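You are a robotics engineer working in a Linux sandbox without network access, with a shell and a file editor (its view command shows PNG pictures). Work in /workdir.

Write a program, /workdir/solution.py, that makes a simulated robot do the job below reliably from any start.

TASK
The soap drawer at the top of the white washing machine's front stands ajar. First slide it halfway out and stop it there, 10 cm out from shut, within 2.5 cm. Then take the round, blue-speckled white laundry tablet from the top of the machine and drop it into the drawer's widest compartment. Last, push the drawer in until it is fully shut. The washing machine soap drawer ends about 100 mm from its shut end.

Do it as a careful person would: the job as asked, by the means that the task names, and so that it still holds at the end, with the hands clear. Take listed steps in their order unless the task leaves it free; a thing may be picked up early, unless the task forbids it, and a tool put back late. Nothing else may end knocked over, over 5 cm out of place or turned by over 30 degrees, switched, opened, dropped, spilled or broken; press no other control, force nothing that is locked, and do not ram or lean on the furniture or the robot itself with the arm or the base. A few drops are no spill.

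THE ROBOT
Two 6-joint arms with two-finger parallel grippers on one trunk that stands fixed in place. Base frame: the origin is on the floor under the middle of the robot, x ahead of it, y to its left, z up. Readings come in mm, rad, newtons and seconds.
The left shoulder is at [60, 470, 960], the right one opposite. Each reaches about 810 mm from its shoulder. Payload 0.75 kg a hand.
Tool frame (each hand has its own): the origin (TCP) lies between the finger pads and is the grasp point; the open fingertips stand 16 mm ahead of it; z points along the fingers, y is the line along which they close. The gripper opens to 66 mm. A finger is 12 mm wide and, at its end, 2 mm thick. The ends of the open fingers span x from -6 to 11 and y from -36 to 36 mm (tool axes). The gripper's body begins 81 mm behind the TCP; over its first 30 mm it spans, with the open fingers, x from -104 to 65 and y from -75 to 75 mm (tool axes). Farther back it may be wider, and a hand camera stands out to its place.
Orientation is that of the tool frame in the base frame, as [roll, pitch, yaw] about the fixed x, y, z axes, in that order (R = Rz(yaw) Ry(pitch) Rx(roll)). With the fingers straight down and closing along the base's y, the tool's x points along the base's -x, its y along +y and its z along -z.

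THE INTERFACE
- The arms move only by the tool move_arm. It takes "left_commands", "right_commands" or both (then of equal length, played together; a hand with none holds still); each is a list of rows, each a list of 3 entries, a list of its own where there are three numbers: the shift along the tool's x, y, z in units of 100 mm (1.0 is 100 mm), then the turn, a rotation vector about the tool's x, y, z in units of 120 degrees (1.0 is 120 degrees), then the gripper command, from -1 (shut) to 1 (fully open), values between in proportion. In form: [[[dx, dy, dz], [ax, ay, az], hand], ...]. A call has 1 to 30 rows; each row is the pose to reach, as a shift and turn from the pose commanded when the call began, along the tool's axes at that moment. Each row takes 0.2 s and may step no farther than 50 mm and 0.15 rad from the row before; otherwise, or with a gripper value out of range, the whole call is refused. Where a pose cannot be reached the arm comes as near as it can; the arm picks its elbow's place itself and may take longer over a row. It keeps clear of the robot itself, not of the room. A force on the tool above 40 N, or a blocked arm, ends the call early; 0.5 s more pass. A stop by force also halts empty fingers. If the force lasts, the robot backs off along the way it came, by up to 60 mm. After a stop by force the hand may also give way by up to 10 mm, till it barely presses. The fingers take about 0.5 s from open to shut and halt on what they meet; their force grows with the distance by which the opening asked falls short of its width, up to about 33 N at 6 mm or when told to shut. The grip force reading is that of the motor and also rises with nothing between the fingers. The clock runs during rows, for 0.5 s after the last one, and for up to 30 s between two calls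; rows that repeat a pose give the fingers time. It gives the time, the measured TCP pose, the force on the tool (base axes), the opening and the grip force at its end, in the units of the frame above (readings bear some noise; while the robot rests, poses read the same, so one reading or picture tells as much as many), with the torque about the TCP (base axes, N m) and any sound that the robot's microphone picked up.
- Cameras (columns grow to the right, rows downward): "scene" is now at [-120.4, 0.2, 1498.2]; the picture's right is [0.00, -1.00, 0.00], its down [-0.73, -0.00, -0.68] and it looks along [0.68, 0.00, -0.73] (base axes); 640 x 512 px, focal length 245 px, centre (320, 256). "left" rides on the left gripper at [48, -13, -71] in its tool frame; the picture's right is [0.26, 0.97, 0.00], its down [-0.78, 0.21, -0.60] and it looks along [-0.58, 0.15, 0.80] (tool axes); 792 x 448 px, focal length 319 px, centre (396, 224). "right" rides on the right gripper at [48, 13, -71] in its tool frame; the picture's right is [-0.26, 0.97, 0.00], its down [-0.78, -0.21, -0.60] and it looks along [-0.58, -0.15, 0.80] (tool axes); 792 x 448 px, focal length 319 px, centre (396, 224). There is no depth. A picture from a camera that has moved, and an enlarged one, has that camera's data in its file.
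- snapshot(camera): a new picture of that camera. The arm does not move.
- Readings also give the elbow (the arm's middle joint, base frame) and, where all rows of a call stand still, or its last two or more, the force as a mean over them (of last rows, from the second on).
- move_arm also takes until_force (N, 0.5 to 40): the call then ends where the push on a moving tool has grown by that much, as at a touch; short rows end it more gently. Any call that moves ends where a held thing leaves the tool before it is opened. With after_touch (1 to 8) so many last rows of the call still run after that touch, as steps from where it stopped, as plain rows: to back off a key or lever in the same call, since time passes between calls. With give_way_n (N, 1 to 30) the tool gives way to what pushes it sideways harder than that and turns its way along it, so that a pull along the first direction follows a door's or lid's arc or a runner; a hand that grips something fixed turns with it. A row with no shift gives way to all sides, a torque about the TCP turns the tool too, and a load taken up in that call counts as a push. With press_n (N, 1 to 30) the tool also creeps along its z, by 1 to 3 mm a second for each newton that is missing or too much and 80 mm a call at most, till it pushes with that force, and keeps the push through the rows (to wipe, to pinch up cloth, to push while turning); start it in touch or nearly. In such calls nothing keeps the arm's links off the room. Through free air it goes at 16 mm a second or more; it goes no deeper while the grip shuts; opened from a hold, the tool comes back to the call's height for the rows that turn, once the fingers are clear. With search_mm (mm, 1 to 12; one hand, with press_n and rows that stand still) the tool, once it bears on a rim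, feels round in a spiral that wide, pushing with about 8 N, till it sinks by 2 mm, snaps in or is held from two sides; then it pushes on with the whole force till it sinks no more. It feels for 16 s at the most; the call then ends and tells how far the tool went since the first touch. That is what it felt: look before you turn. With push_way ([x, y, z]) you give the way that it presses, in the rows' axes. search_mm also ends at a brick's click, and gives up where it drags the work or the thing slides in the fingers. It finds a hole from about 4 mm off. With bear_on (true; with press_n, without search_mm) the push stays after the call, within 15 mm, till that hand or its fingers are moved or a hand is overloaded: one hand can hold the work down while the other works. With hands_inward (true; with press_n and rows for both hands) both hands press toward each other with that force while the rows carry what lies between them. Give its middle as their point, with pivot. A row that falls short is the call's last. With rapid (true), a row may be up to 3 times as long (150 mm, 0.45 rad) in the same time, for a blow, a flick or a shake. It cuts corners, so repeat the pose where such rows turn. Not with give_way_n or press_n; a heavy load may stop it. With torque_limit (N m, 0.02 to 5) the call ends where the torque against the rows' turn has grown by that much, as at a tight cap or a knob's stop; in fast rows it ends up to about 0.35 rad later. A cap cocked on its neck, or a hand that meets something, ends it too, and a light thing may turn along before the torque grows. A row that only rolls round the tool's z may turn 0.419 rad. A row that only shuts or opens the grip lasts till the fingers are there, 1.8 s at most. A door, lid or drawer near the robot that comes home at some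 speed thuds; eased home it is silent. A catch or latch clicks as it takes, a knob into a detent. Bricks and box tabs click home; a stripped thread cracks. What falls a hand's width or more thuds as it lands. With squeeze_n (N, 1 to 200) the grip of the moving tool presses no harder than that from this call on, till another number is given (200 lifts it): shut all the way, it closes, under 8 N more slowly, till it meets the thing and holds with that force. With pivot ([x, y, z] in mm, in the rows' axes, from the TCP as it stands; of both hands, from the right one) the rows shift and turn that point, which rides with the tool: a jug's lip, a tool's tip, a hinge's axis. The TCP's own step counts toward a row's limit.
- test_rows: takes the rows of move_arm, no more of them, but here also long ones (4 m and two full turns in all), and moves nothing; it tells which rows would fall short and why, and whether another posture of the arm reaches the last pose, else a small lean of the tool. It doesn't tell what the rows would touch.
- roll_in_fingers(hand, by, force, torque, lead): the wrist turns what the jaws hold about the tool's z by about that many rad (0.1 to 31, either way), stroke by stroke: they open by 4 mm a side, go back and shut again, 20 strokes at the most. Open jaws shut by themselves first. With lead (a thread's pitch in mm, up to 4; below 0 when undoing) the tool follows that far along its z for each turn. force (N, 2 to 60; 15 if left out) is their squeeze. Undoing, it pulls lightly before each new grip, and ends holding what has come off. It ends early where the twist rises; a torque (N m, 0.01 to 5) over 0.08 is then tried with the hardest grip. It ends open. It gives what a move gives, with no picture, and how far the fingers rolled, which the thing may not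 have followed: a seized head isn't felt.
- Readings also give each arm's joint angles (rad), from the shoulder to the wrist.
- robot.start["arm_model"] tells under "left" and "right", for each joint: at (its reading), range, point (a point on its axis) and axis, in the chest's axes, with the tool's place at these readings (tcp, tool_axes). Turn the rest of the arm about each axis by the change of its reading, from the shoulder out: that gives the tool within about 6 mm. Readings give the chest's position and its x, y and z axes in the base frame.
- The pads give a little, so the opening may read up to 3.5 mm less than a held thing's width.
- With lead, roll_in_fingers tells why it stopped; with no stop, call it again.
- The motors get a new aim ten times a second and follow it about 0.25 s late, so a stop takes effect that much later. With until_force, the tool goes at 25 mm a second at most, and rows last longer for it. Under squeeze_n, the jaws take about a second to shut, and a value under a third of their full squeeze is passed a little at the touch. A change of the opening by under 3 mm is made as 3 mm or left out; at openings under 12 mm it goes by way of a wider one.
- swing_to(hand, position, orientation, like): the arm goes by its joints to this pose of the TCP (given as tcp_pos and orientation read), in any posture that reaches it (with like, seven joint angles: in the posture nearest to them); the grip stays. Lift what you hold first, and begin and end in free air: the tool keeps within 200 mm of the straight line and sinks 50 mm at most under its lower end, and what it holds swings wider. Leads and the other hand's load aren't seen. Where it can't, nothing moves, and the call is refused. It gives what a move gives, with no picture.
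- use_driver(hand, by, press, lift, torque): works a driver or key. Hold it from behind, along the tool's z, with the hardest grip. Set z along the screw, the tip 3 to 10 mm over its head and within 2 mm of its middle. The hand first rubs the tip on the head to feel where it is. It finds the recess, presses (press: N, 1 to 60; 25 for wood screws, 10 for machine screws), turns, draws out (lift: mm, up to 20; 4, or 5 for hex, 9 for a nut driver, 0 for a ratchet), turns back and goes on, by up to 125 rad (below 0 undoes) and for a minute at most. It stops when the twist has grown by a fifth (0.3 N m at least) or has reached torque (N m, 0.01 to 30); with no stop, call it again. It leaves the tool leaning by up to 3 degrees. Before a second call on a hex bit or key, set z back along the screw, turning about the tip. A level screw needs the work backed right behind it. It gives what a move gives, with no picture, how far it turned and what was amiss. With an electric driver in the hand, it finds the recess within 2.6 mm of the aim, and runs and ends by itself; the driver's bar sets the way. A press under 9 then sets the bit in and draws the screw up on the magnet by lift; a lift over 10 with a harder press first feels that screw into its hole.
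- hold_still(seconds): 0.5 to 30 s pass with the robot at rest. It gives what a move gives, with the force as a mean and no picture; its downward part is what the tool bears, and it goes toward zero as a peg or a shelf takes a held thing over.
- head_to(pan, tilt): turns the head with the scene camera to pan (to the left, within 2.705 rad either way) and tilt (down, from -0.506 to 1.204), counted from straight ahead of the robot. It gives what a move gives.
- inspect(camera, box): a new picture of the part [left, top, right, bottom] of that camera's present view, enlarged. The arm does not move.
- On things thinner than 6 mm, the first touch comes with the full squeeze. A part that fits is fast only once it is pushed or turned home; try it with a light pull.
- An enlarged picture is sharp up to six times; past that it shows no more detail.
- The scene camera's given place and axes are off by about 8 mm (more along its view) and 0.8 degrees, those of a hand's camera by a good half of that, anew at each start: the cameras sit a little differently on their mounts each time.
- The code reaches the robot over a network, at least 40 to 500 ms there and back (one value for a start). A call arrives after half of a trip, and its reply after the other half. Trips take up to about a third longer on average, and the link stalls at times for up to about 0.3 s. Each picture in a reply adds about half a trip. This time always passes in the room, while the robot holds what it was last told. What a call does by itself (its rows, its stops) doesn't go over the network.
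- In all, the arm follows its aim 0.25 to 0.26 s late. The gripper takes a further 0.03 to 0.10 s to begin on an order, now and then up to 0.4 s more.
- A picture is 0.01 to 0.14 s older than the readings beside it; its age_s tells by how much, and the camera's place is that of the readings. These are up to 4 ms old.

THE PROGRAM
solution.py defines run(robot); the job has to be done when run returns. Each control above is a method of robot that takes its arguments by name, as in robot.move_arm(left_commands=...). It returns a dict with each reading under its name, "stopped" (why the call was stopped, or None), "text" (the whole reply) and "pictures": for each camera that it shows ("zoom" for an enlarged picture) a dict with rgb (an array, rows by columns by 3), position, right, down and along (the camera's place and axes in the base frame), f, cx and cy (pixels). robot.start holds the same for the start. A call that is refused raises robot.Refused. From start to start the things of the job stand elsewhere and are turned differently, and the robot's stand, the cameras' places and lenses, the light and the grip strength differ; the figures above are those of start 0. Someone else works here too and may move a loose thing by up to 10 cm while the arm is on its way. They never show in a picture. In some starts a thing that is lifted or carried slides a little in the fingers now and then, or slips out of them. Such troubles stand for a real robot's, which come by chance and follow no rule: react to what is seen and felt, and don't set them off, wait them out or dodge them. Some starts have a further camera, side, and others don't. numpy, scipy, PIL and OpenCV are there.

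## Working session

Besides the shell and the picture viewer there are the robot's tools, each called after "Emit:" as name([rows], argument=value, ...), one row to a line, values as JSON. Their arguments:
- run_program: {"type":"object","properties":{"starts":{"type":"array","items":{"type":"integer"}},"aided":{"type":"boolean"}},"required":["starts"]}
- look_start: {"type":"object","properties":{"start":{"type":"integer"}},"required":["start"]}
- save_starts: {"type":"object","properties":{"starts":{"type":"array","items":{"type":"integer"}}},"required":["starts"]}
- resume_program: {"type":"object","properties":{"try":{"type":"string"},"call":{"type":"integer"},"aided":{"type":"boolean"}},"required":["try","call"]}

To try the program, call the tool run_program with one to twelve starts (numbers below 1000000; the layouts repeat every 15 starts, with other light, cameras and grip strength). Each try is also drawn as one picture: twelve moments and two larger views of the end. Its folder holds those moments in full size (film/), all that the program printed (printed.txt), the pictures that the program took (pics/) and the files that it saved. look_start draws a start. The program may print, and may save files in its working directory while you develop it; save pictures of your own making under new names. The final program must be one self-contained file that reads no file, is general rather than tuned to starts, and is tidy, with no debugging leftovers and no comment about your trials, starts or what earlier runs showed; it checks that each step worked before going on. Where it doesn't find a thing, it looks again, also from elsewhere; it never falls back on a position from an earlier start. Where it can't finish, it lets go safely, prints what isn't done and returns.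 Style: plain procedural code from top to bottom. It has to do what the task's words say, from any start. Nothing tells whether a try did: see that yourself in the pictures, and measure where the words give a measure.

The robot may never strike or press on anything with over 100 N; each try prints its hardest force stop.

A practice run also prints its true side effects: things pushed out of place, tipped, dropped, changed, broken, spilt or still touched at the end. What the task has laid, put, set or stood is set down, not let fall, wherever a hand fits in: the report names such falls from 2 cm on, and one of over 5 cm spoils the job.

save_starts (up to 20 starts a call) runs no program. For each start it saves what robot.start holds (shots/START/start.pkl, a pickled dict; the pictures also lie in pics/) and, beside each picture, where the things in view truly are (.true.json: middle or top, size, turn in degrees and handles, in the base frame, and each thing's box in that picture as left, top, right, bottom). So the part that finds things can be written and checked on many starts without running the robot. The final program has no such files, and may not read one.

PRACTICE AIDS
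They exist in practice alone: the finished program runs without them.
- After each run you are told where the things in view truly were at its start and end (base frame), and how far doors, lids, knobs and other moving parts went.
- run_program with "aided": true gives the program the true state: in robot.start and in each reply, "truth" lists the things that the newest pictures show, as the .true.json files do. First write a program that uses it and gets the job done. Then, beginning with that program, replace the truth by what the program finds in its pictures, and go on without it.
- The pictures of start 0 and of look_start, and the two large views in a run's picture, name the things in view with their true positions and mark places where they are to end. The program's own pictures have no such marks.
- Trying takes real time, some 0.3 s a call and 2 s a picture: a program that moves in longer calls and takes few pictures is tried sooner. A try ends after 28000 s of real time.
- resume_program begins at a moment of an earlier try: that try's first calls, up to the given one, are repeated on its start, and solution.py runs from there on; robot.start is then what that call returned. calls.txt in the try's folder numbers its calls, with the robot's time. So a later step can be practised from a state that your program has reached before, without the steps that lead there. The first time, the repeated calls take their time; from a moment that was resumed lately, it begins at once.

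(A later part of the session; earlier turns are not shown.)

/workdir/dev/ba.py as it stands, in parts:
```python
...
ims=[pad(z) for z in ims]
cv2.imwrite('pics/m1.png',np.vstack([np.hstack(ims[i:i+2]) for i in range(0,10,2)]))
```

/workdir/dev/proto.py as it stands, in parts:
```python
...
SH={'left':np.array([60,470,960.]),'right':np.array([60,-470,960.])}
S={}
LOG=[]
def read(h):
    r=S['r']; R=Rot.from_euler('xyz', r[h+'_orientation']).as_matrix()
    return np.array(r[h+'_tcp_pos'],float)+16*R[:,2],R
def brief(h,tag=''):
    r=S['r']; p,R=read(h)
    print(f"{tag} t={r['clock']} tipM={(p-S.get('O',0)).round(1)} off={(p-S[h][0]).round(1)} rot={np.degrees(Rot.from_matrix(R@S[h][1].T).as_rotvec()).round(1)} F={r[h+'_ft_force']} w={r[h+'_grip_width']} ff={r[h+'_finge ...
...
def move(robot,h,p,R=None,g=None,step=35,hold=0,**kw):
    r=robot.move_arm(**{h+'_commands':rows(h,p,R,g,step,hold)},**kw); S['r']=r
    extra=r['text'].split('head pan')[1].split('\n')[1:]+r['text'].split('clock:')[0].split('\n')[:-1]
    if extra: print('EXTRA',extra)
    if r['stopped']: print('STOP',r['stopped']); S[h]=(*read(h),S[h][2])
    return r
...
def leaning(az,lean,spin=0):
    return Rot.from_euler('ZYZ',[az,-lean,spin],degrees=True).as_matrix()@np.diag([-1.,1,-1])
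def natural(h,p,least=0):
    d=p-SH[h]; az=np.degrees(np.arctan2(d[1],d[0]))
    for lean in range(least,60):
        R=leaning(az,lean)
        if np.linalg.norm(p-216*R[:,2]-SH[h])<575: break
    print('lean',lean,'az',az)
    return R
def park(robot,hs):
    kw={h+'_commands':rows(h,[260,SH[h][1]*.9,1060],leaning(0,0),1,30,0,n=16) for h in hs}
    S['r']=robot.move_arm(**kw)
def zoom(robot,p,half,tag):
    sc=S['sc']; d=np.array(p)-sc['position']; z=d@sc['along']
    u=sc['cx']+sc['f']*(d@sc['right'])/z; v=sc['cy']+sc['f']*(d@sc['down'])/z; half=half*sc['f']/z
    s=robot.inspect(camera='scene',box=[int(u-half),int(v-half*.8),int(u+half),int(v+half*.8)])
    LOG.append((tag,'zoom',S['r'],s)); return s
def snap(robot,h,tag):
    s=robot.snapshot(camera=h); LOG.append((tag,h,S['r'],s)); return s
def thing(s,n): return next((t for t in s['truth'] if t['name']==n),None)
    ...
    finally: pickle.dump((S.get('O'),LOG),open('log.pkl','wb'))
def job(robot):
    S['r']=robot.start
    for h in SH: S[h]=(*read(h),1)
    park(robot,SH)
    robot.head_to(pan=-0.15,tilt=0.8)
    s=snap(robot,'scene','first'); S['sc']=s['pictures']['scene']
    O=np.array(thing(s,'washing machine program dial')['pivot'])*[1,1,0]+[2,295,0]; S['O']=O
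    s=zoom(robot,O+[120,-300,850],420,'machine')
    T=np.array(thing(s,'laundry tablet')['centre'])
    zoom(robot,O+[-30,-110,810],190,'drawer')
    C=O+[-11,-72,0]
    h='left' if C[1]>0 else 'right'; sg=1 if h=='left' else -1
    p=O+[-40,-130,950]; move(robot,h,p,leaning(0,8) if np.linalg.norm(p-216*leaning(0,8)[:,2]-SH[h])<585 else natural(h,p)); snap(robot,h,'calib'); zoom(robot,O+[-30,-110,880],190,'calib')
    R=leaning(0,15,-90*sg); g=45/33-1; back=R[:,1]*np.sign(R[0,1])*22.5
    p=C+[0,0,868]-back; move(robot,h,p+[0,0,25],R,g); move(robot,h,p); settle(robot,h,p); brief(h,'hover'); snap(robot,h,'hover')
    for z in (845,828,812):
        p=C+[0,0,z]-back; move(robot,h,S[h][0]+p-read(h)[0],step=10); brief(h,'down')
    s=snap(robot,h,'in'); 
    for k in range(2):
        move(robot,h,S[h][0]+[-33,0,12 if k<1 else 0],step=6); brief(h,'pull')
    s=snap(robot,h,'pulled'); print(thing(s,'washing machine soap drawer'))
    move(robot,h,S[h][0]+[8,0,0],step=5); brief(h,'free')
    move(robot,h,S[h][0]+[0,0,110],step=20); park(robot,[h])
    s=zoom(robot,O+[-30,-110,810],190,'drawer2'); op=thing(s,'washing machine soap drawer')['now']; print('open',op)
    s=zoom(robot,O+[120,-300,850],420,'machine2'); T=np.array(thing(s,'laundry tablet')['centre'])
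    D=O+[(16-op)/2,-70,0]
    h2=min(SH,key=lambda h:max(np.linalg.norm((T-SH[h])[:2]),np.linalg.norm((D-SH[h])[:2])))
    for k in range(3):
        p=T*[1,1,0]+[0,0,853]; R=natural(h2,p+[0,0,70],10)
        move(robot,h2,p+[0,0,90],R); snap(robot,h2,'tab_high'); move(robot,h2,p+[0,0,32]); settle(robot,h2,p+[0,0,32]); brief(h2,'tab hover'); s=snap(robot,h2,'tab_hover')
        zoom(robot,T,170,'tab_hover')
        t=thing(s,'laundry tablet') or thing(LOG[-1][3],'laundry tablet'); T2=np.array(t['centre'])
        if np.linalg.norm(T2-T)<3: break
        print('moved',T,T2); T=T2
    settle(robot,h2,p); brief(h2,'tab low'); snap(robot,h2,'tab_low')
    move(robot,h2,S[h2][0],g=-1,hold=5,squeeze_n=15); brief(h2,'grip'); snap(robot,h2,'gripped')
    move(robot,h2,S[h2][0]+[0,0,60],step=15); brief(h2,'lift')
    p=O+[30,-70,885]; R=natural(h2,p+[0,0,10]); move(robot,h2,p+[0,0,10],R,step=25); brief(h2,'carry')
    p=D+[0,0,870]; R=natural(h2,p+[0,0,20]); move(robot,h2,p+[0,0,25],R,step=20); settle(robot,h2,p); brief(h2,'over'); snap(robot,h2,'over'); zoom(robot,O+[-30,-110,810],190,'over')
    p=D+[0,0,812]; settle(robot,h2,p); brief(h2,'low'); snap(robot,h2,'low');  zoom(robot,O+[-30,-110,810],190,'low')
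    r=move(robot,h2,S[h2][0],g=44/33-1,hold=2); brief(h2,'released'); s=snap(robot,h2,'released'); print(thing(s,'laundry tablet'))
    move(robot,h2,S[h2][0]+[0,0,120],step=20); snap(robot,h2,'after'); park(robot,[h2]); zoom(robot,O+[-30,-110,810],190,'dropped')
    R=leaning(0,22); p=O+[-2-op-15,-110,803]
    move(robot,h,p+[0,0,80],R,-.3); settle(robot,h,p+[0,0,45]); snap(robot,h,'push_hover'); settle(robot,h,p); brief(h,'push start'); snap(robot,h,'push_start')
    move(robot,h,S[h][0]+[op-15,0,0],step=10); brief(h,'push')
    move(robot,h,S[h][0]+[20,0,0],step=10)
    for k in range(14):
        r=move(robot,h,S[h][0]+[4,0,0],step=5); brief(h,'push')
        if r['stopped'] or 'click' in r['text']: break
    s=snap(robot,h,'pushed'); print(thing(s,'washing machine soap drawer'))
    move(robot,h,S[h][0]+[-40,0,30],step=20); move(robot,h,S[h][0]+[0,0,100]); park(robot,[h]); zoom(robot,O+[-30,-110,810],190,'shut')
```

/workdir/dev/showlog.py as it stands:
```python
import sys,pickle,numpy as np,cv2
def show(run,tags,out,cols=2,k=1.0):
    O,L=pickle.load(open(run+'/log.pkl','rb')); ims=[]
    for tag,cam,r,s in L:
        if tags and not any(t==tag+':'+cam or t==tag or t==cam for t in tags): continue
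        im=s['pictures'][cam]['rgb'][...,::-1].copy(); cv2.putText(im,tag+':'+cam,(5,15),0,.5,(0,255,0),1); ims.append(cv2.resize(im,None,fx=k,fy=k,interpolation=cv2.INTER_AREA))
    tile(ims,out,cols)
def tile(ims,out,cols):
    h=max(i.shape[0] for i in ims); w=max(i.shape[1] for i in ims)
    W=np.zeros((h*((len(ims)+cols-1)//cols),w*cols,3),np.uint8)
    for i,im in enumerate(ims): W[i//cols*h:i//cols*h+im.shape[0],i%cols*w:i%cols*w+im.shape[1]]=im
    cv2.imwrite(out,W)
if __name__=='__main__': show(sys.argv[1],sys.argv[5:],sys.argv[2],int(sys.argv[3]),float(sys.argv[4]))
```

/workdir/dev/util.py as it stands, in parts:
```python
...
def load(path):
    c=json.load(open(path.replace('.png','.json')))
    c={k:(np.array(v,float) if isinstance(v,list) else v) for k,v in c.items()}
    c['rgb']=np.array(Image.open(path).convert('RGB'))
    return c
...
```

Emit:
run_program(starts=[0,5,8,11], aided=true)

```text
start 0: the program crashed; ended at 5 s after 3 calls; force stops 0; side effects: none; picture: runs/006_start0/film.png
truly, at the start (base frame, mm): washing machine soap drawer middle [527.0, 36.0, 770.0], slid to 40.0 (shut 0.0, open 200.0); laundry tablet middle [538.0, -63.0, 859.0], turned -79.0 degrees; washing machine soap drawer inside top [550.0, 80.0, 741.0], turned -90.0 degrees; washing machine program dial middle [476.0, -145.0, 776.0], turned to 0.0 degrees (shut 0.0, open 315.0); washing machine power button middle [484.0, -300.0, 760.0], slid to -0.0 (shut 0.0, open 2.0); laundry detergent middle [740.0, -290.0, 991.0], turned -90.0 degrees
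truly, at the end (base frame, mm): washing machine soap drawer middle [527.0, 36.0, 770.0], slid to 40.0 (shut 0.0, open 200.0); laundry tablet middle [538.0, -63.0, 859.0], turned -79.0 degrees; washing machine soap drawer inside top [550.0, 80.0, 741.0], turned -90.0 degrees; washing machine start button middle [484.0, -405.0, 760.0], slid to -0.0 (shut 0.0, open 2.0); tumble dryer water tank middle [538.0, -602.0, 768.0], slid to 0.0 (shut 0.0, open 200.0)
truly, parts that move: washing machine soap drawer slides from 0 (shut) to 200 (open) mm: 40 at the start, 40 to 40 on the way, 40 at the end; washing machine program dial turns from 0 (shut) to 315 (open) degrees: 0 at the start, 0 to 0 on the way, 0 at the end; washing machine power button slides from 0 (shut) to 2 (open) mm: -0 at the start, -0 to -0 on the way, -0 at the end; tumble dryer water tank slides from 0 (shut) to 200 (open) mm: 0 at the start, 0 to 0 on the way, 0 at the end; washing machine start button slides from 0 (shut) to 2 (open) mm: -0 at the start, -0 to -0 on the way, -0 at the end
Traceback (most recent call last):
  File "solution.py", line 51, in run
    try: job(robot)
         ~~~^^^^^^^
  File "solution.py", line 59, in job
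    O=np.array(thing(s,'washing machine program dial')['pivot'])*[1,1,0]+[2,295,0]; S['O']=O
               ~~~~~~~~~~~~~~~~~~~~~~~~~~~~~~~~~~~~~~~^^^^^^^^^
TypeError: 'NoneType' object is not subscriptable

start 5: the program ran to its end; ended at 97 s after 87 calls; force stops 0; side effects: none; picture: runs/006_start5/film.png
truly, at the start (base frame, mm): washing machine soap drawer middle [527.0, -14.0, 770.0], slid to 40.0 (shut 0.0, open 200.0); laundry tablet middle [593.0, -195.0, 859.0], turned -117.0 degrees; washing machine soap drawer inside top [550.0, 30.0, 741.0], turned -90.0 degrees; washing machine program dial middle [476.0, -195.0, 776.0], turned to 0.0 degrees (shut 0.0, open 315.0)
truly, at the end (base frame, mm): washing machine soap drawer middle [567.0, -14.0, 770.0], slid to 0.0 (shut 0.0, open 200.0); laundry tablet middle [551.0, 40.0, 750.0], turned -86.0 degrees; washing machine start button middle [484.0, -455.0, 760.0], slid to -0.0 (shut 0.0, open 2.0); washing machine power button middle [484.0, -350.0, 760.0], slid to -0.0 (shut 0.0, open 2.0); washing machine program dial middle [476.0, -195.0, 776.0], turned to 0.0 degrees (shut 0.0, open 315.0)
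truly, parts that move: washing machine soap drawer slides from 0 (shut) to 200 (open) mm: 40 at the start, 0 to 102.4 on the way, 0 at the end; washing machine program dial turns from 0 (shut) to 315 (open) degrees: 0 at the start, 0 to 0 on the way, 0 at the end; washing machine start button slides from 0 (shut) to 2 (open) mm: -0 at the start, -0 to -0 on the way, -0 at the end; washing machine power button slides from 0 (shut) to 2 (open) mm: -0 at the start, -0 to -0 on the way, -0 at the end; washing machine door turns from 0 (shut) to 130 (open) degrees: 0 at the start, 0 to 0 on the way, 0 at the end
   3.2 -12.1] rot=[1.2 0.6 0. ] F=[-3.9, 5.1, -4.9] w=45.0 ff=0.0 stop=None []
open 102.4
lean 14 az 27.291356977505853
tab hover t=40.6 tipM=[ 107.5 -294.6  890.2] off=[0.  3.1 6.6] rot=[ 0.6 -0.1  0. ] F=[6.1, 4.0, 6.4] w=65.9 ff=0.1 stop=None []
tab low t=42.4 tipM=[ 106.2 -295.3  853.3] off=[1.2 2.7 6.9] rot=[ 0.7 -0.2  0. ] F=[4.8, 2.4, 6.9] w=65.9 ff=0.0 stop=None []
grip t=46.1 tipM=[ 107.8 -298.7  851.5] off=[ 2.8 -0.7  5.1] rot=[ 0.4 -0.5 -0.2] F=[5.4, 1.3, 7.3] w=34.6 ff=12.6 stop=None []
lift t=48.0 tipM=[ 101.  -301.4  880.3] off=[ -4.   -3.3 -26.1] rot=[-1.   2.4 -0.2] F=[-1.3, -1.4, -9.4] w=34.6 ff=12.5 stop=None []
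lean 33 az 47.51031602292505
carry t=50.7 tipM=[ 28.2 -72.5 896.9] off=[-1.8 -2.5  1.9] rot=[-0.2  0.7 -0.3] F=[-19.3, -21.0, -0.6] w=34.2 ff=15.8 stop=None []
lean 20 az 52.418119425717755
over t=57.3 tipM=[-42.6 -68.4 880.1] off=[-3.1 -1.2 -3.6] rot=[-0.3  0.3  0.1] F=[-16.1, -19.5, -4.1] w=34.2 ff=15.6 stop=None []
low t=63.7 tipM=[-42.3 -68.8 815.3] off=[ 2.  -1.   3.1] rot=[ 0.2 -0.1 -0. ] F=[-0.3, -2.1, 3.5] w=34.2 ff=16.1 stop=None []
released t=65.7 tipM=[-42.4 -68.7 814.9] off=[ 1.9 -1.   2.7] rot=[ 0.1 -0.1 -0. ] F=[-6.1, -6.9, 3.1] w=44.3 ff=0.0 stop=None []
{'name': 'laundry tablet', 'centre': [449.0, 40.0, 750.0], 'size': [36.0, 36.0, 18.0], 'yaw': -87.0, 'tilt': 0, 'foot_top_z': [741.0, 759.0]}
push start t=82.2 tipM=[-120.  -111.1  803.4] off=[ 1.4 -2.   8.9] rot=[-0.3 -0.4  0.1] F=[0.9, -3.4, 6.5] w=23.4 ff=0.0 stop=None []
push t=85.0 tipM=[ -37.5 -112.5  798.1] off=[-3.5 -3.4  3.5] rot=[-0.  -0.1 -0.2] F=[-16.4, 23.2, 1.6] w=23.4 ff=0.1 stop=None []
push t=86.9 tipM=[ -13.4 -113.2  798.6] off=[-3.4 -4.1  4. ] rot=[-0.1 -0.1 -0.1] F=[-18.9, 26.1, 1.7] w=23.4 ff=0.3 stop=None []
push t=87.7 tipM=[ -10.  -112.9  798.6] off=[-4.  -3.8  4. ] rot=[-0.1 -0.1 -0.1] F=[-19.4, 25.5, 1.6] w=23.4 ff=0.2 stop=None []
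push t=88.6 tipM=[  -6.8 -113.3  798.4] off=[-4.8 -4.2  3.8] rot=[-0.2 -0.1 -0.2] F=[-21.0, 25.8, 2.0] w=23.4 ff=0.1 stop=None []
push t=89.5 tipM=[  -5.9 -114.3  798.2] off=[-7.9 -5.2  3.7] rot=[ 0.1  0.3 -0.2] F=[-24.7, 28.0, 2.8] w=23.8 ff=1.2 stop=None []
EXTRA ['heard: click']
push t=90.3 tipM=[  -3.6 -115.8  797.5] off=[-9.6 -6.7  3. ] rot=[ 0.   0.4 -0.2] F=[-25.6, 28.7, 4.3] w=23.8 ff=1.7 stop=None ['heard: click']
{'name': 'washing machine soap drawer', 'centre': [567.0, -14.0, 770.0], 'handles': [[462.0, -10.0, 751.0]], 'moves': 'slides', 'axis': [-1.0, 0.0, 0.0], 'now': 0.5, 'shut_open': [0.0, 200.0]}

start 8: the program ran to its end; ended at 97 s after 76 calls; force stops 0; side effects: none; picture: runs/006_start8/film.png
truly, at the start (base frame, mm): washing machine soap drawer middle [427.0, -114.0, 770.0], slid to 40.0 (shut 0.0, open 200.0); laundry tablet middle [661.0, -180.0, 859.0], turned 149.0 degrees; washing machine soap drawer inside top [450.0, -70.0, 741.0], turned -90.0 degrees; washing machine program dial middle [376.0, -295.0, 776.0], turned to 0.0 degrees (shut 0.0, open 315.0); lid middle [640.0, -440.0, 1116.0], turned -90.0 degrees; laundry detergent middle [640.0, -440.0, 991.0], turned -90.0 degrees; washing machine power button middle [384.0, -450.0, 760.0], slid to -0.0 (shut 0.0, open 2.0); washing machine start button middle [384.0, -555.0, 760.0], slid to -0.0 (shut 0.0, open 2.0)
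truly, at the end (base frame, mm): washing machine soap drawer middle [467.0, -114.0, 770.0], slid to 0.0 (shut 0.0, open 200.0); laundry tablet middle [471.0, -60.0, 750.0], turned 85.0 degrees; washing machine power button middle [384.0, -450.0, 760.0], slid to -0.0 (shut 0.0, open 2.0); washing machine program dial middle [376.0, -295.0, 776.0], turned to 0.0 degrees (shut 0.0, open 315.0); washing machine start button middle [384.0, -555.0, 760.0], slid to -0.0 (shut 0.0, open 2.0); lid middle [640.0, -440.0, 1116.0], turned -90.0 degrees; laundry detergent middle [640.0, -440.0, 991.0], turned -90.0 degrees
truly, parts that move: washing machine soap drawer slides from 0 (shut) to 200 (open) mm: 40 at the start, -0 to 104.2 on the way, 0 at the end; washing machine program dial turns from 0 (shut) to 315 (open) degrees: 0 at the start, 0 to 0 on the way, 0 at the end; washing machine power button slides from 0 (shut) to 2 (open) mm: -0 at the start, -0 to -0 on the way, -0 at the end; washing machine start button slides from 0 (shut) to 2 (open) mm: -0 at the start, -0 to -0 on the way, -0 at the end; washing machine door turns from 0 (shut) to 130 (open) degrees: 0 at the start, 0 to 0 on the way, 0 at the end; washer water tap turns from 0 (shut) to 90 (open) degrees: 0 at the start, 0 to 0 on the way, 0 at the end; washing machine drum turns from 0 (shut) to 120 (open) degrees: -0 at the start, -0 to -0 on the way, -0 at the end
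 tipM=[ 273.3 -178.8  853.7] off=[ 2.8 -1.   7.7] rot=[ 0.  -0.4 -0.3] F=[5.7, 3.0, 7.3] w=66.0 ff=0.0 stop=None []
grip t=44.6 tipM=[ 274.5 -179.2  852.4] off=[ 4.  -1.4  6.4] rot=[ 0.1 -0.9  0.1] F=[-6.7, -4.3, 4.8] w=34.9 ff=15.4 stop=None []
lift t=46.7 tipM=[ 267.4 -181.7  873.4] off=[ -3.1  -4.  -32.5] rot=[-1.3  2.6  0.1] F=[-2.1, -2.7, -9.0] w=34.8 ff=14.7 stop=None []
lean 0 az 48.17145721629779
carry t=49.8 tipM=[ 32.7 -72.9 890.8] off=[ 2.7 -2.9 -4.2] rot=[-0.9 -0.  -0.2] F=[-14.7, -16.7, -5.1] w=34.8 ff=15.4 stop=None []
lean 0 az 54.63477254634107
over t=54.2 tipM=[-44.3 -68.9 871.7] off=[ 2.8 -1.5 -5.2] rot=[-1.   0.1 -0.2] F=[8.7, 11.2, 2.1] w=34.8 ff=15.8 stop=None []
low t=57.5 tipM=[-44.9 -69.3 811.7] off=[2.5 1.9 6. ] rot=[-0.1 -0.6 -0.1] F=[2.2, 3.6, 5.4] w=34.8 ff=15.3 stop=None []
released t=59.9 tipM=[-45.5 -69.7 810.4] off=[2.  1.5 4.7] rot=[-0.  -0.4 -0.1] F=[0.1, 1.7, 6.0] w=43.8 ff=0.1 stop=None []
{'name': 'laundry tablet', 'centre': [367.0, -60.0, 750.0], 'size': [36.0, 36.0, 18.0], 'yaw': 85.0, 'tilt': 0, 'foot_top_z': [741.0, 759.0]}
push start t=78.2 tipM=[-121.  -109.5  802.6] off=[3.2 2.3 5.4] rot=[ 0.1 -0.9 -0.1] F=[0.7, 3.9, 6.7] w=22.6 ff=0.1 stop=None []
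push t=81.1 tipM=[ -35.9 -114.8  798.4] off=[-1.  -3.   1.3] rot=[-0.7 -0.4  0.2] F=[-9.1, -14.1, 2.8] w=22.6 ff=0.1 stop=None []
push t=83.2 tipM=[ -11.8 -114.3  798.3] off=[-0.9 -2.6  1.2] rot=[-0.6 -0.4  0.1] F=[-10.8, -14.1, 2.4] w=22.6 ff=0.0 stop=None []
push t=84.2 tipM=[  -7.6 -114.2  798.4] off=[-0.7 -2.5  1.3] rot=[-0.6 -0.4  0.1] F=[-11.3, -15.5, 2.8] w=22.6 ff=0.0 stop=None []
push t=85.2 tipM=[  -6.5 -113.3  797.8] off=[-3.6 -1.6  0.7] rot=[-0.7 -0.2  0.4] F=[-15.4, -15.4, 3.8] w=22.3 ff=0.1 stop=None []
push t=86.2 tipM=[  -5.9 -112.5  797.4] off=[-7.  -0.8  0.2] rot=[-0.8 -0.   0.7] F=[-17.5, -16.8, 5.2] w=22.2 ff=0.1 stop=None []
push t=87.1 tipM=[  -5.3 -111.7  796.8] off=[-10.4   0.1  -0.4] rot=[-1.1  0.2  1. ] F=[-21.9, -19.6, 5.9] w=21.9 ff=0.0 stop=None []
push t=88.1 tipM=[  -4.9 -109.9  796.1] off=[-14.    1.8  -1. ] rot=[-1.3  0.5  1.3] F=[-27.1, -22.5, 7.0] w=21.4 ff=0.0 stop=None []
EXTRA ['heard: click']
push t=89.0 tipM=[  -2.6 -109.8  795.9] off=[-15.7   2.   -1.2] rot=[-1.4  0.5  1.6] F=[-28.9, -23.2, 7.5] w=21.4 ff=0.0 stop=None ['heard: click']
{'name': 'washing machine soap drawer', 'centre': [467.0, -114.0, 770.0], 'handles': [[362.0, -110.0, 751.0]], 'moves': 'slides', 'axis': [-1.0, 0.0, 0.0], 'now': -0.0, 'shut_open': [0.0, 200.0]}

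start 11: the program ran to its end; ended at 94 s after 80 calls; force stops 0; side effects: none; picture: runs/006_start11/film.png
truly, at the start (base frame, mm): washing machine soap drawer middle [427.0, -14.0, 770.0], slid to 40.0 (shut 0.0, open 200.0); laundry tablet middle [536.0, -67.0, 859.0], turned 157.0 degrees; washing machine soap drawer inside top [450.0, 30.0, 741.0], turned -90.0 degrees; washing machine program dial middle [376.0, -195.0, 776.0], turned to 0.0 degrees (shut 0.0, open 315.0); washing machine power button middle [384.0, -350.0, 760.0], slid to -0.0 (shut 0.0, open 2.0); laundry detergent middle [640.0, -340.0, 991.0], turned -90.0 degrees; washing machine start button middle [384.0, -455.0, 760.0], slid to -0.0 (shut 0.0, open 2.0)
truly, at the end (base frame, mm): washing machine soap drawer middle [467.0, -14.0, 770.0], slid to 0.0 (shut 0.0, open 200.0); laundry tablet middle [444.0, 32.0, 750.0], turned 177.0 degrees; washing machine start button middle [384.0, -455.0, 760.0], slid to -0.0 (shut 0.0, open 2.0); washing machine power button middle [384.0, -350.0, 760.0], slid to -0.0 (shut 0.0, open 2.0); lid middle [640.0, -340.0, 1116.0], turned -90.0 degrees; washing machine program dial middle [376.0, -195.0, 776.0], turned to 0.0 degrees (shut 0.0, open 315.0); laundry detergent middle [640.0, -340.0, 991.0], turned -90.0 degrees; tumble dryer water tank middle [438.0, -652.0, 768.0], slid to 0.0 (shut 0.0, open 200.0)
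truly, parts that move: washing machine soap drawer slides from 0 (shut) to 200 (open) mm: 40 at the start, 0 to 101 on the way, 0 at the end; washing machine program dial turns from 0 (shut) to 315 (open) degrees: 0 at the start, 0 to 0 on the way, 0 at the end; washing machine power button slides from 0 (shut) to 2 (open) mm: -0 at the start, -0 to -0 on the way, -0 at the end; washing machine start button slides from 0 (shut) to 2 (open) mm: -0 at the start, -0 to -0 on the way, -0 at the end; tumble dryer water tank slides from 0 (shut) to 200 (open) mm: 0 at the start, 0 to 0 on the way, 0 at the end; washing machine door turns from 0 (shut) to 130 (open) degrees: 0 at the start, 0 to 0 on the way, 0 at the end; washer water tap turns from 0 (shut) to 90 (open) degrees: 0 at the start, 0 to 0 on the way, 0 at the end
 t=36.5 tipM=[ 147.7 -167.2  885.5] off=[-0.  -0.8  1.4] rot=[ 0.1 -0.  -0.1] F=[-20.2, -16.5, -2.6] w=65.9 ff=0.0 stop=None []
tab low t=42.9 tipM=[ 146.1 -168.3  849.9] off=[-0.2  0.6 -7. ] rot=[-0.1  0.4 -0.4] F=[-6.2, -4.2, -3.0] w=65.9 ff=0.0 stop=None []
grip t=46.7 tipM=[ 145.2 -168.3  850.2] off=[-1.1  0.6 -6.7] rot=[-0.1  0.6  0.2] F=[5.4, 4.3, 0.6] w=34.6 ff=12.9 stop=None []
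lift t=48.5 tipM=[ 143.8 -169.9  891.6] off=[ -2.4  -1.1 -25.3] rot=[-1.4  2.   0.1] F=[-0.3, -0.1, -8.7] w=34.6 ff=12.6 stop=None []
lean 16 az 54.39733647462999
carry t=50.6 tipM=[ 31.1 -70.9 897.3] off=[ 1.1 -0.9  2.3] rot=[-0.1 -0.2 -0. ] F=[-16.5, -21.6, -4.6] w=34.6 ff=12.5 stop=None []
lean 6 az 60.27363306459984
over t=54.0 tipM=[-43.8 -69.5 869.9] off=[1.  0.8 1.5] rot=[-0.  -0.4 -0.1] F=[5.0, 9.4, 4.7] w=34.6 ff=13.2 stop=None []
low t=57.0 tipM=[-42.6 -70.1 811.5] off=[1.4 2.1 6.7] rot=[ 0.3 -0.5  0. ] F=[1.4, 3.9, 4.8] w=34.6 ff=12.4 stop=None []
released t=59.5 tipM=[-43.  -70.6 811.2] off=[1.1 1.6 6.4] rot=[ 0.2 -0.3  0. ] F=[-6.5, -9.4, -1.1] w=44.5 ff=0.0 stop=None []
{'name': 'laundry tablet', 'centre': [342.0, 32.0, 750.0], 'size': [36.0, 36.0, 18.0], 'yaw': 177.0, 'tilt': 0, 'foot_top_z': [741.0, 759.0]}
push start t=77.3 tipM=[-118.5 -110.4  802.7] off=[ 2.8 -1.8  7.7] rot=[-0.5 -0.4  0.3] F=[1.3, -2.8, 5.7] w=23.0 ff=0.1 stop=None []
push t=80.1 tipM=[ -38.2 -108.9  798.8] off=[-2.9 -0.4  3.7] rot=[-0.  -0.1  0.1] F=[-9.6, 19.4, 2.3] w=23.4 ff=0.4 stop=None []
push t=82.1 tipM=[ -14.8 -109.2  798.8] off=[-3.5 -0.7  3.7] rot=[-0.1 -0.1  0.1] F=[-11.1, 19.5, 2.1] w=23.4 ff=0.0 stop=None []
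push t=83.0 tipM=[ -11.  -109.5  799. ] off=[-3.7 -1.   3.9] rot=[-0.1 -0.1  0.1] F=[-11.8, 20.2, 2.6] w=23.4 ff=0.1 stop=None []
push t=83.9 tipM=[  -7.6 -109.8  798.8] off=[-4.3 -1.3  3.7] rot=[-0.  -0.   0.1] F=[-13.2, 20.4, 3.7] w=23.4 ff=0.5 stop=None []
push t=84.8 tipM=[  -7.  -110.9  797.9] off=[-7.7 -2.4  2.9] rot=[-0.   0.3  0.1] F=[-15.9, 22.3, 4.2] w=23.7 ff=1.8 stop=None []
push t=85.7 tipM=[  -6.7 -111.8  797.8] off=[-11.4  -3.2   2.7] rot=[0.1 0.6 0.1] F=[-18.7, 24.3, 3.9] w=24.0 ff=2.2 stop=None []
EXTRA ['heard: click']
push t=86.6 tipM=[  -4.7 -113.   797.1] off=[-13.4  -4.4   2. ] rot=[ 0.1  0.8 -0. ] F=[-19.1, 24.3, 5.2] w=24.0 ff=2.1 stop=None ['heard: click']
{'name': 'washing machine soap drawer', 'centre': [467.0, -14.0, 770.0], 'handles': [[362.0, -10.0, 751.0]], 'moves': 'slides', 'axis': [-1.0, 0.0, 0.0], 'now': 0.5, 'shut_open': [0.0, 200.0]}
```

```bash
cd /workdir; python3 - <<'EOF'
import sys; sys.path.insert(0,'dev')
from showlog import *
ims=[]
for run in ('006_start5','006_start8','006_start11'):
    O,L=pickle.load(open(f'runs/{run}/log.pkl','rb'))
    for want in ('calib','hover','tab_hover','gripped','over','after'):
        for tag,cam,r,s in L:
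            if tag==want and cam!='zoom':
                im=s['pictures'][cam]['rgb'][...,::-1].copy(); cv2.putText(im,run+tag+':'+cam,(5,15),0,.5,(0,255,0),1); ims.append(cv2.resize(im,None,fx=.66,fy=.66,interpolation=cv2.INTER_AREA)); break
tile(ims,'pics/m1.png',3)
ims=[]
for run in ('006_start0','006_start5','006_start8','006_start11'):
    O,L=pickle.load(open(f'runs/{run}/log.pkl','rb'))
    for tag,cam,r,s in L:
        if tag in('first','machine','dropped','shut') and (tag!='first' or run=='006_start0' or run=='006_start8') :
            im=s['pictures'][cam]['rgb'][...,::-1].copy(); cv2.putText(im,run+tag+':'+cam,(5,15),0,.5,(0,255,0),1); ims.append(cv2.resize(im,None,fx=.62,fy=.62,interpolation=cv2.INTER_AREA))
tile(ims,'pics/m2.png',4)
EOF
```

```text
(no output)
```

View /workdir/pics/m1.png

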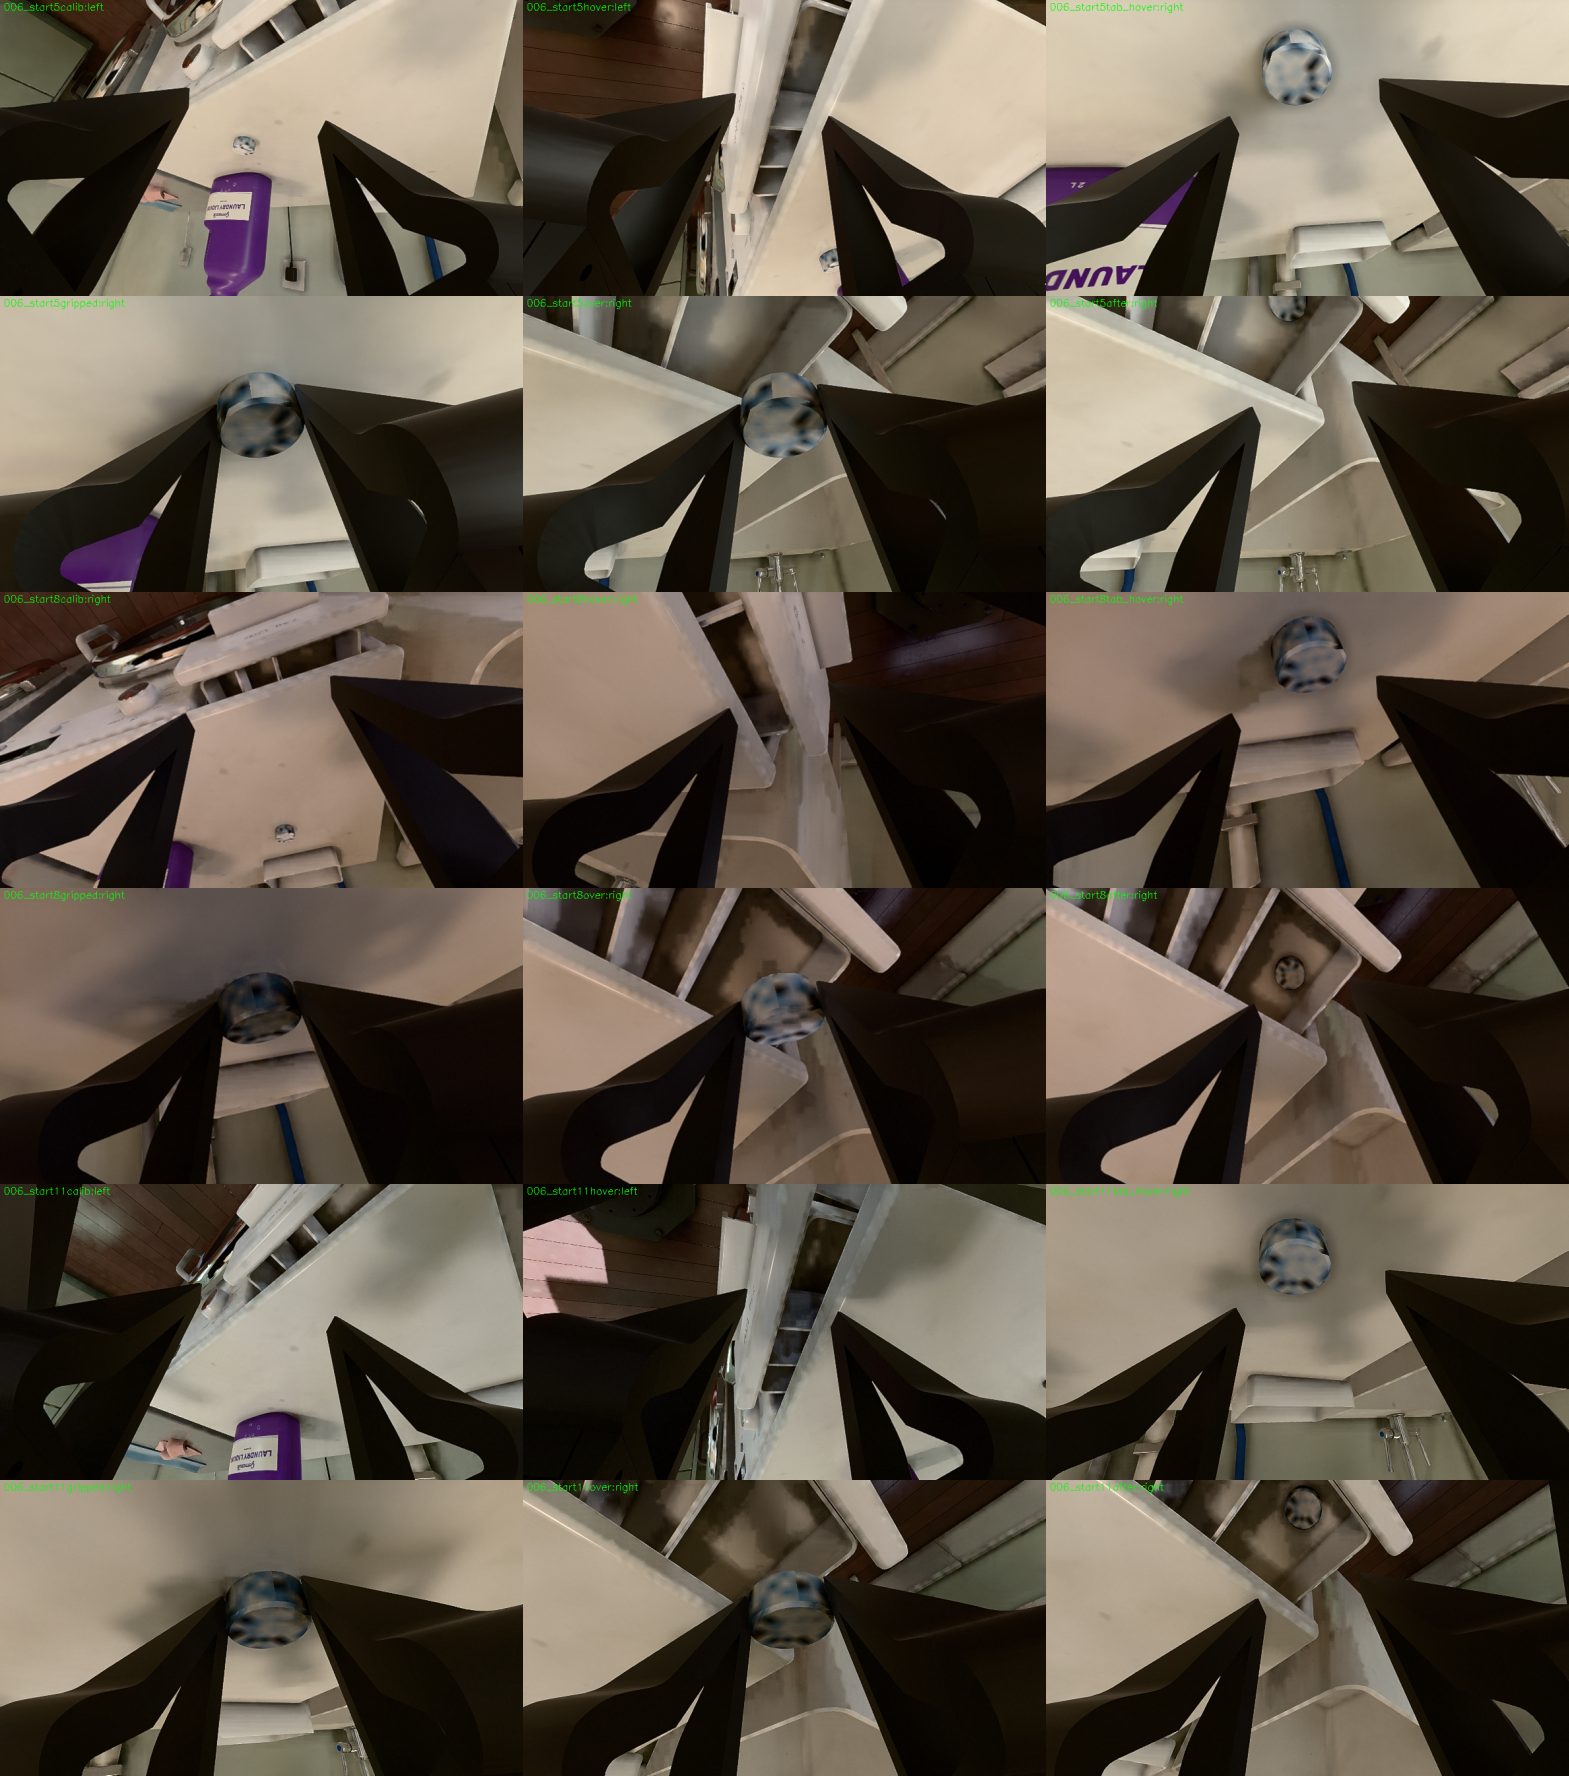

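View /workdir/pics/m2.png

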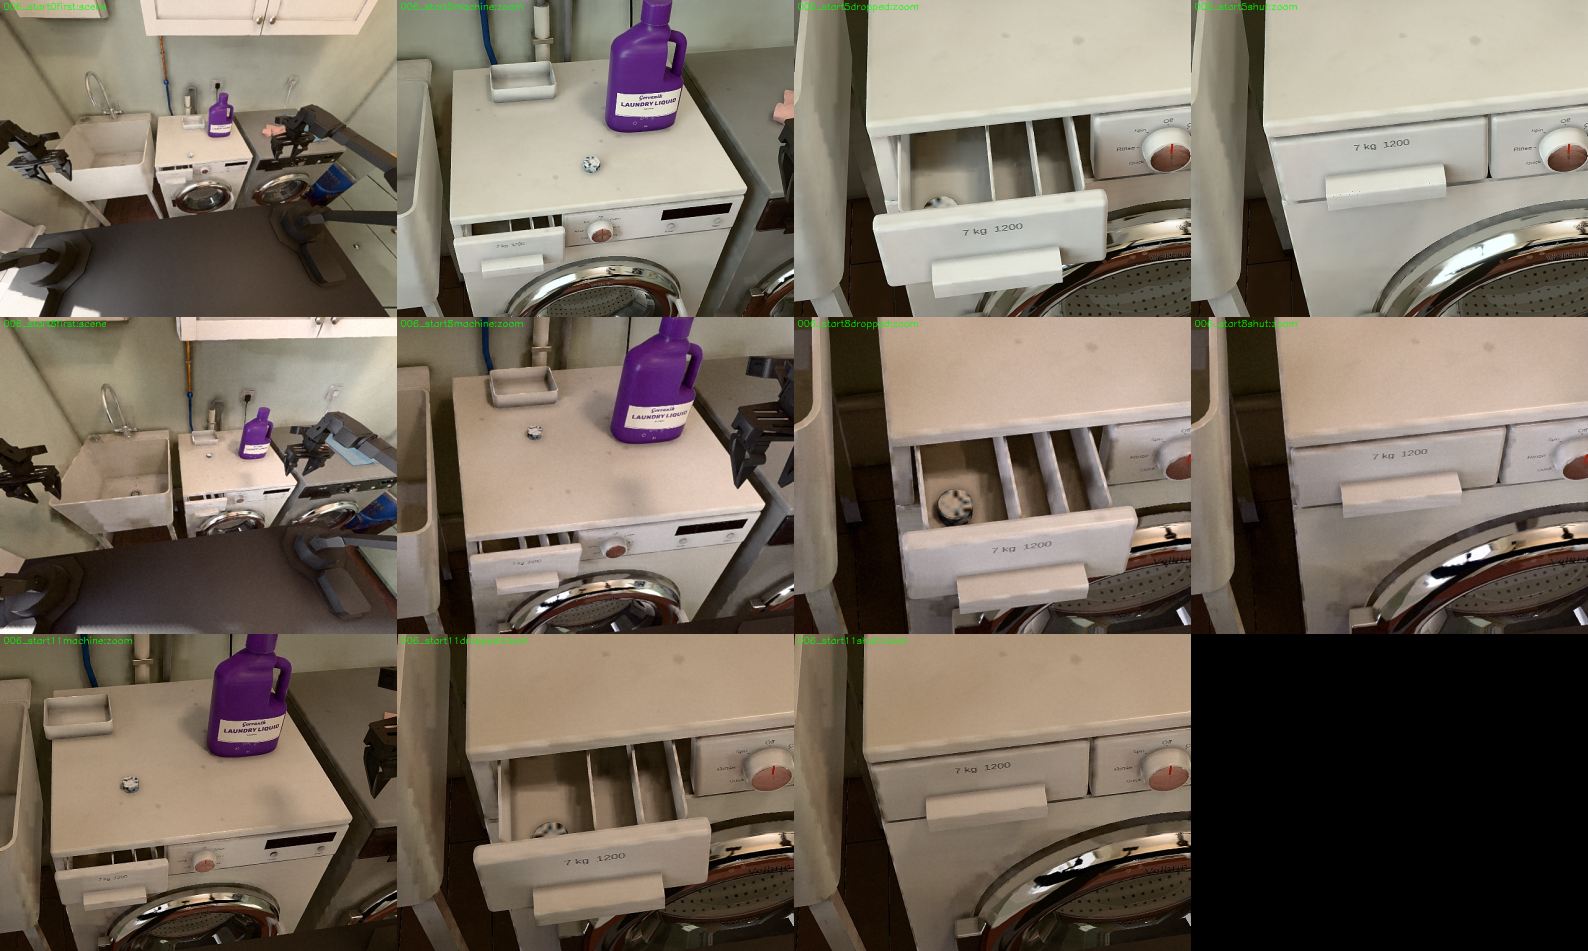

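```bash
cd /workdir
python3 - <<'EOF'
s=open('dev/proto.py').read()
s=s.replace("O=np.array(thing(s,'washing machine program dial')['pivot'])*[1,1,0]+[2,295,0]","O=np.array(thing(robot.start,'washing machine soap drawer')['handles'][0])*[1,1,0]+[66,110,0]")
s=s.replace("[260,SH[h][1]*.9,1060]","[250,SH[h][1]*1.1,1060]")
s=s.replace("    s=zoom(robot,O+[120,-300,850],420,'machine')","    zoom(robot,[560,-150,850],680,'wide')\n    s=zoom(robot,O+[120,-300,850],420,'machine')")
s=s.replace("p=O+[-40,-130,950]; move(robot,h,p,leaning(0,8) if np.linalg.norm(p-216*leaning(0,8)[:,2]-SH[h])<585 else natural(h,p))","p=O+[-55,-110,925]; move(robot,h,p,leaning(0,14))")
s=s.replace("zoom(robot,O+[-30,-110,880],190,'calib')","pass").replace("        zoom(robot,T,170,'tab_hover')\n","").replace("t=thing(s,'laundry tablet') or thing(LOG[-1][3],'laundry tablet')","t=thing(s,'laundry tablet') or thing(zoom(robot,T,170,'tab_hover'),'laundry tablet')")
s=s.replace("; zoom(robot,O+[-30,-110,810],190,'over')","").replace("snap(robot,h2,'low');  zoom(robot,O+[-30,-110,810],190,'low')","snap(robot,h2,'low')").replace("s=snap(robot,h2,'released'); print(thing(s,'laundry tablet'))","")
s=s.replace("snap(robot,h,'push_start')","pass").replace("s=snap(robot,h,'pushed'); print(thing(s,'washing machine soap drawer'))","pass").replace("; snap(robot,h2,'gripped')","")
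s=s.replace("r=move(robot,h,S[h][0]+[4,0,0],step=5); brief(h,'push')\n        if r['stopped'] or 'click' in r['text']: break","r=move(robot,h,S[h][0]+[4,0,0],step=5)\n        if r['stopped'] or 'click' in r['text']: break\n    brief(h,'click')")
s=s.replace("def job(robot):\n","def job(robot):\n    import sys\n    out=sys.stdout; sys.stdout=open('trace.txt','w',buffering=1)\n")
open('dev/proto.py','w').write(s)
EOF
cp dev/proto.py solution.py
```

```text
(no output)
```

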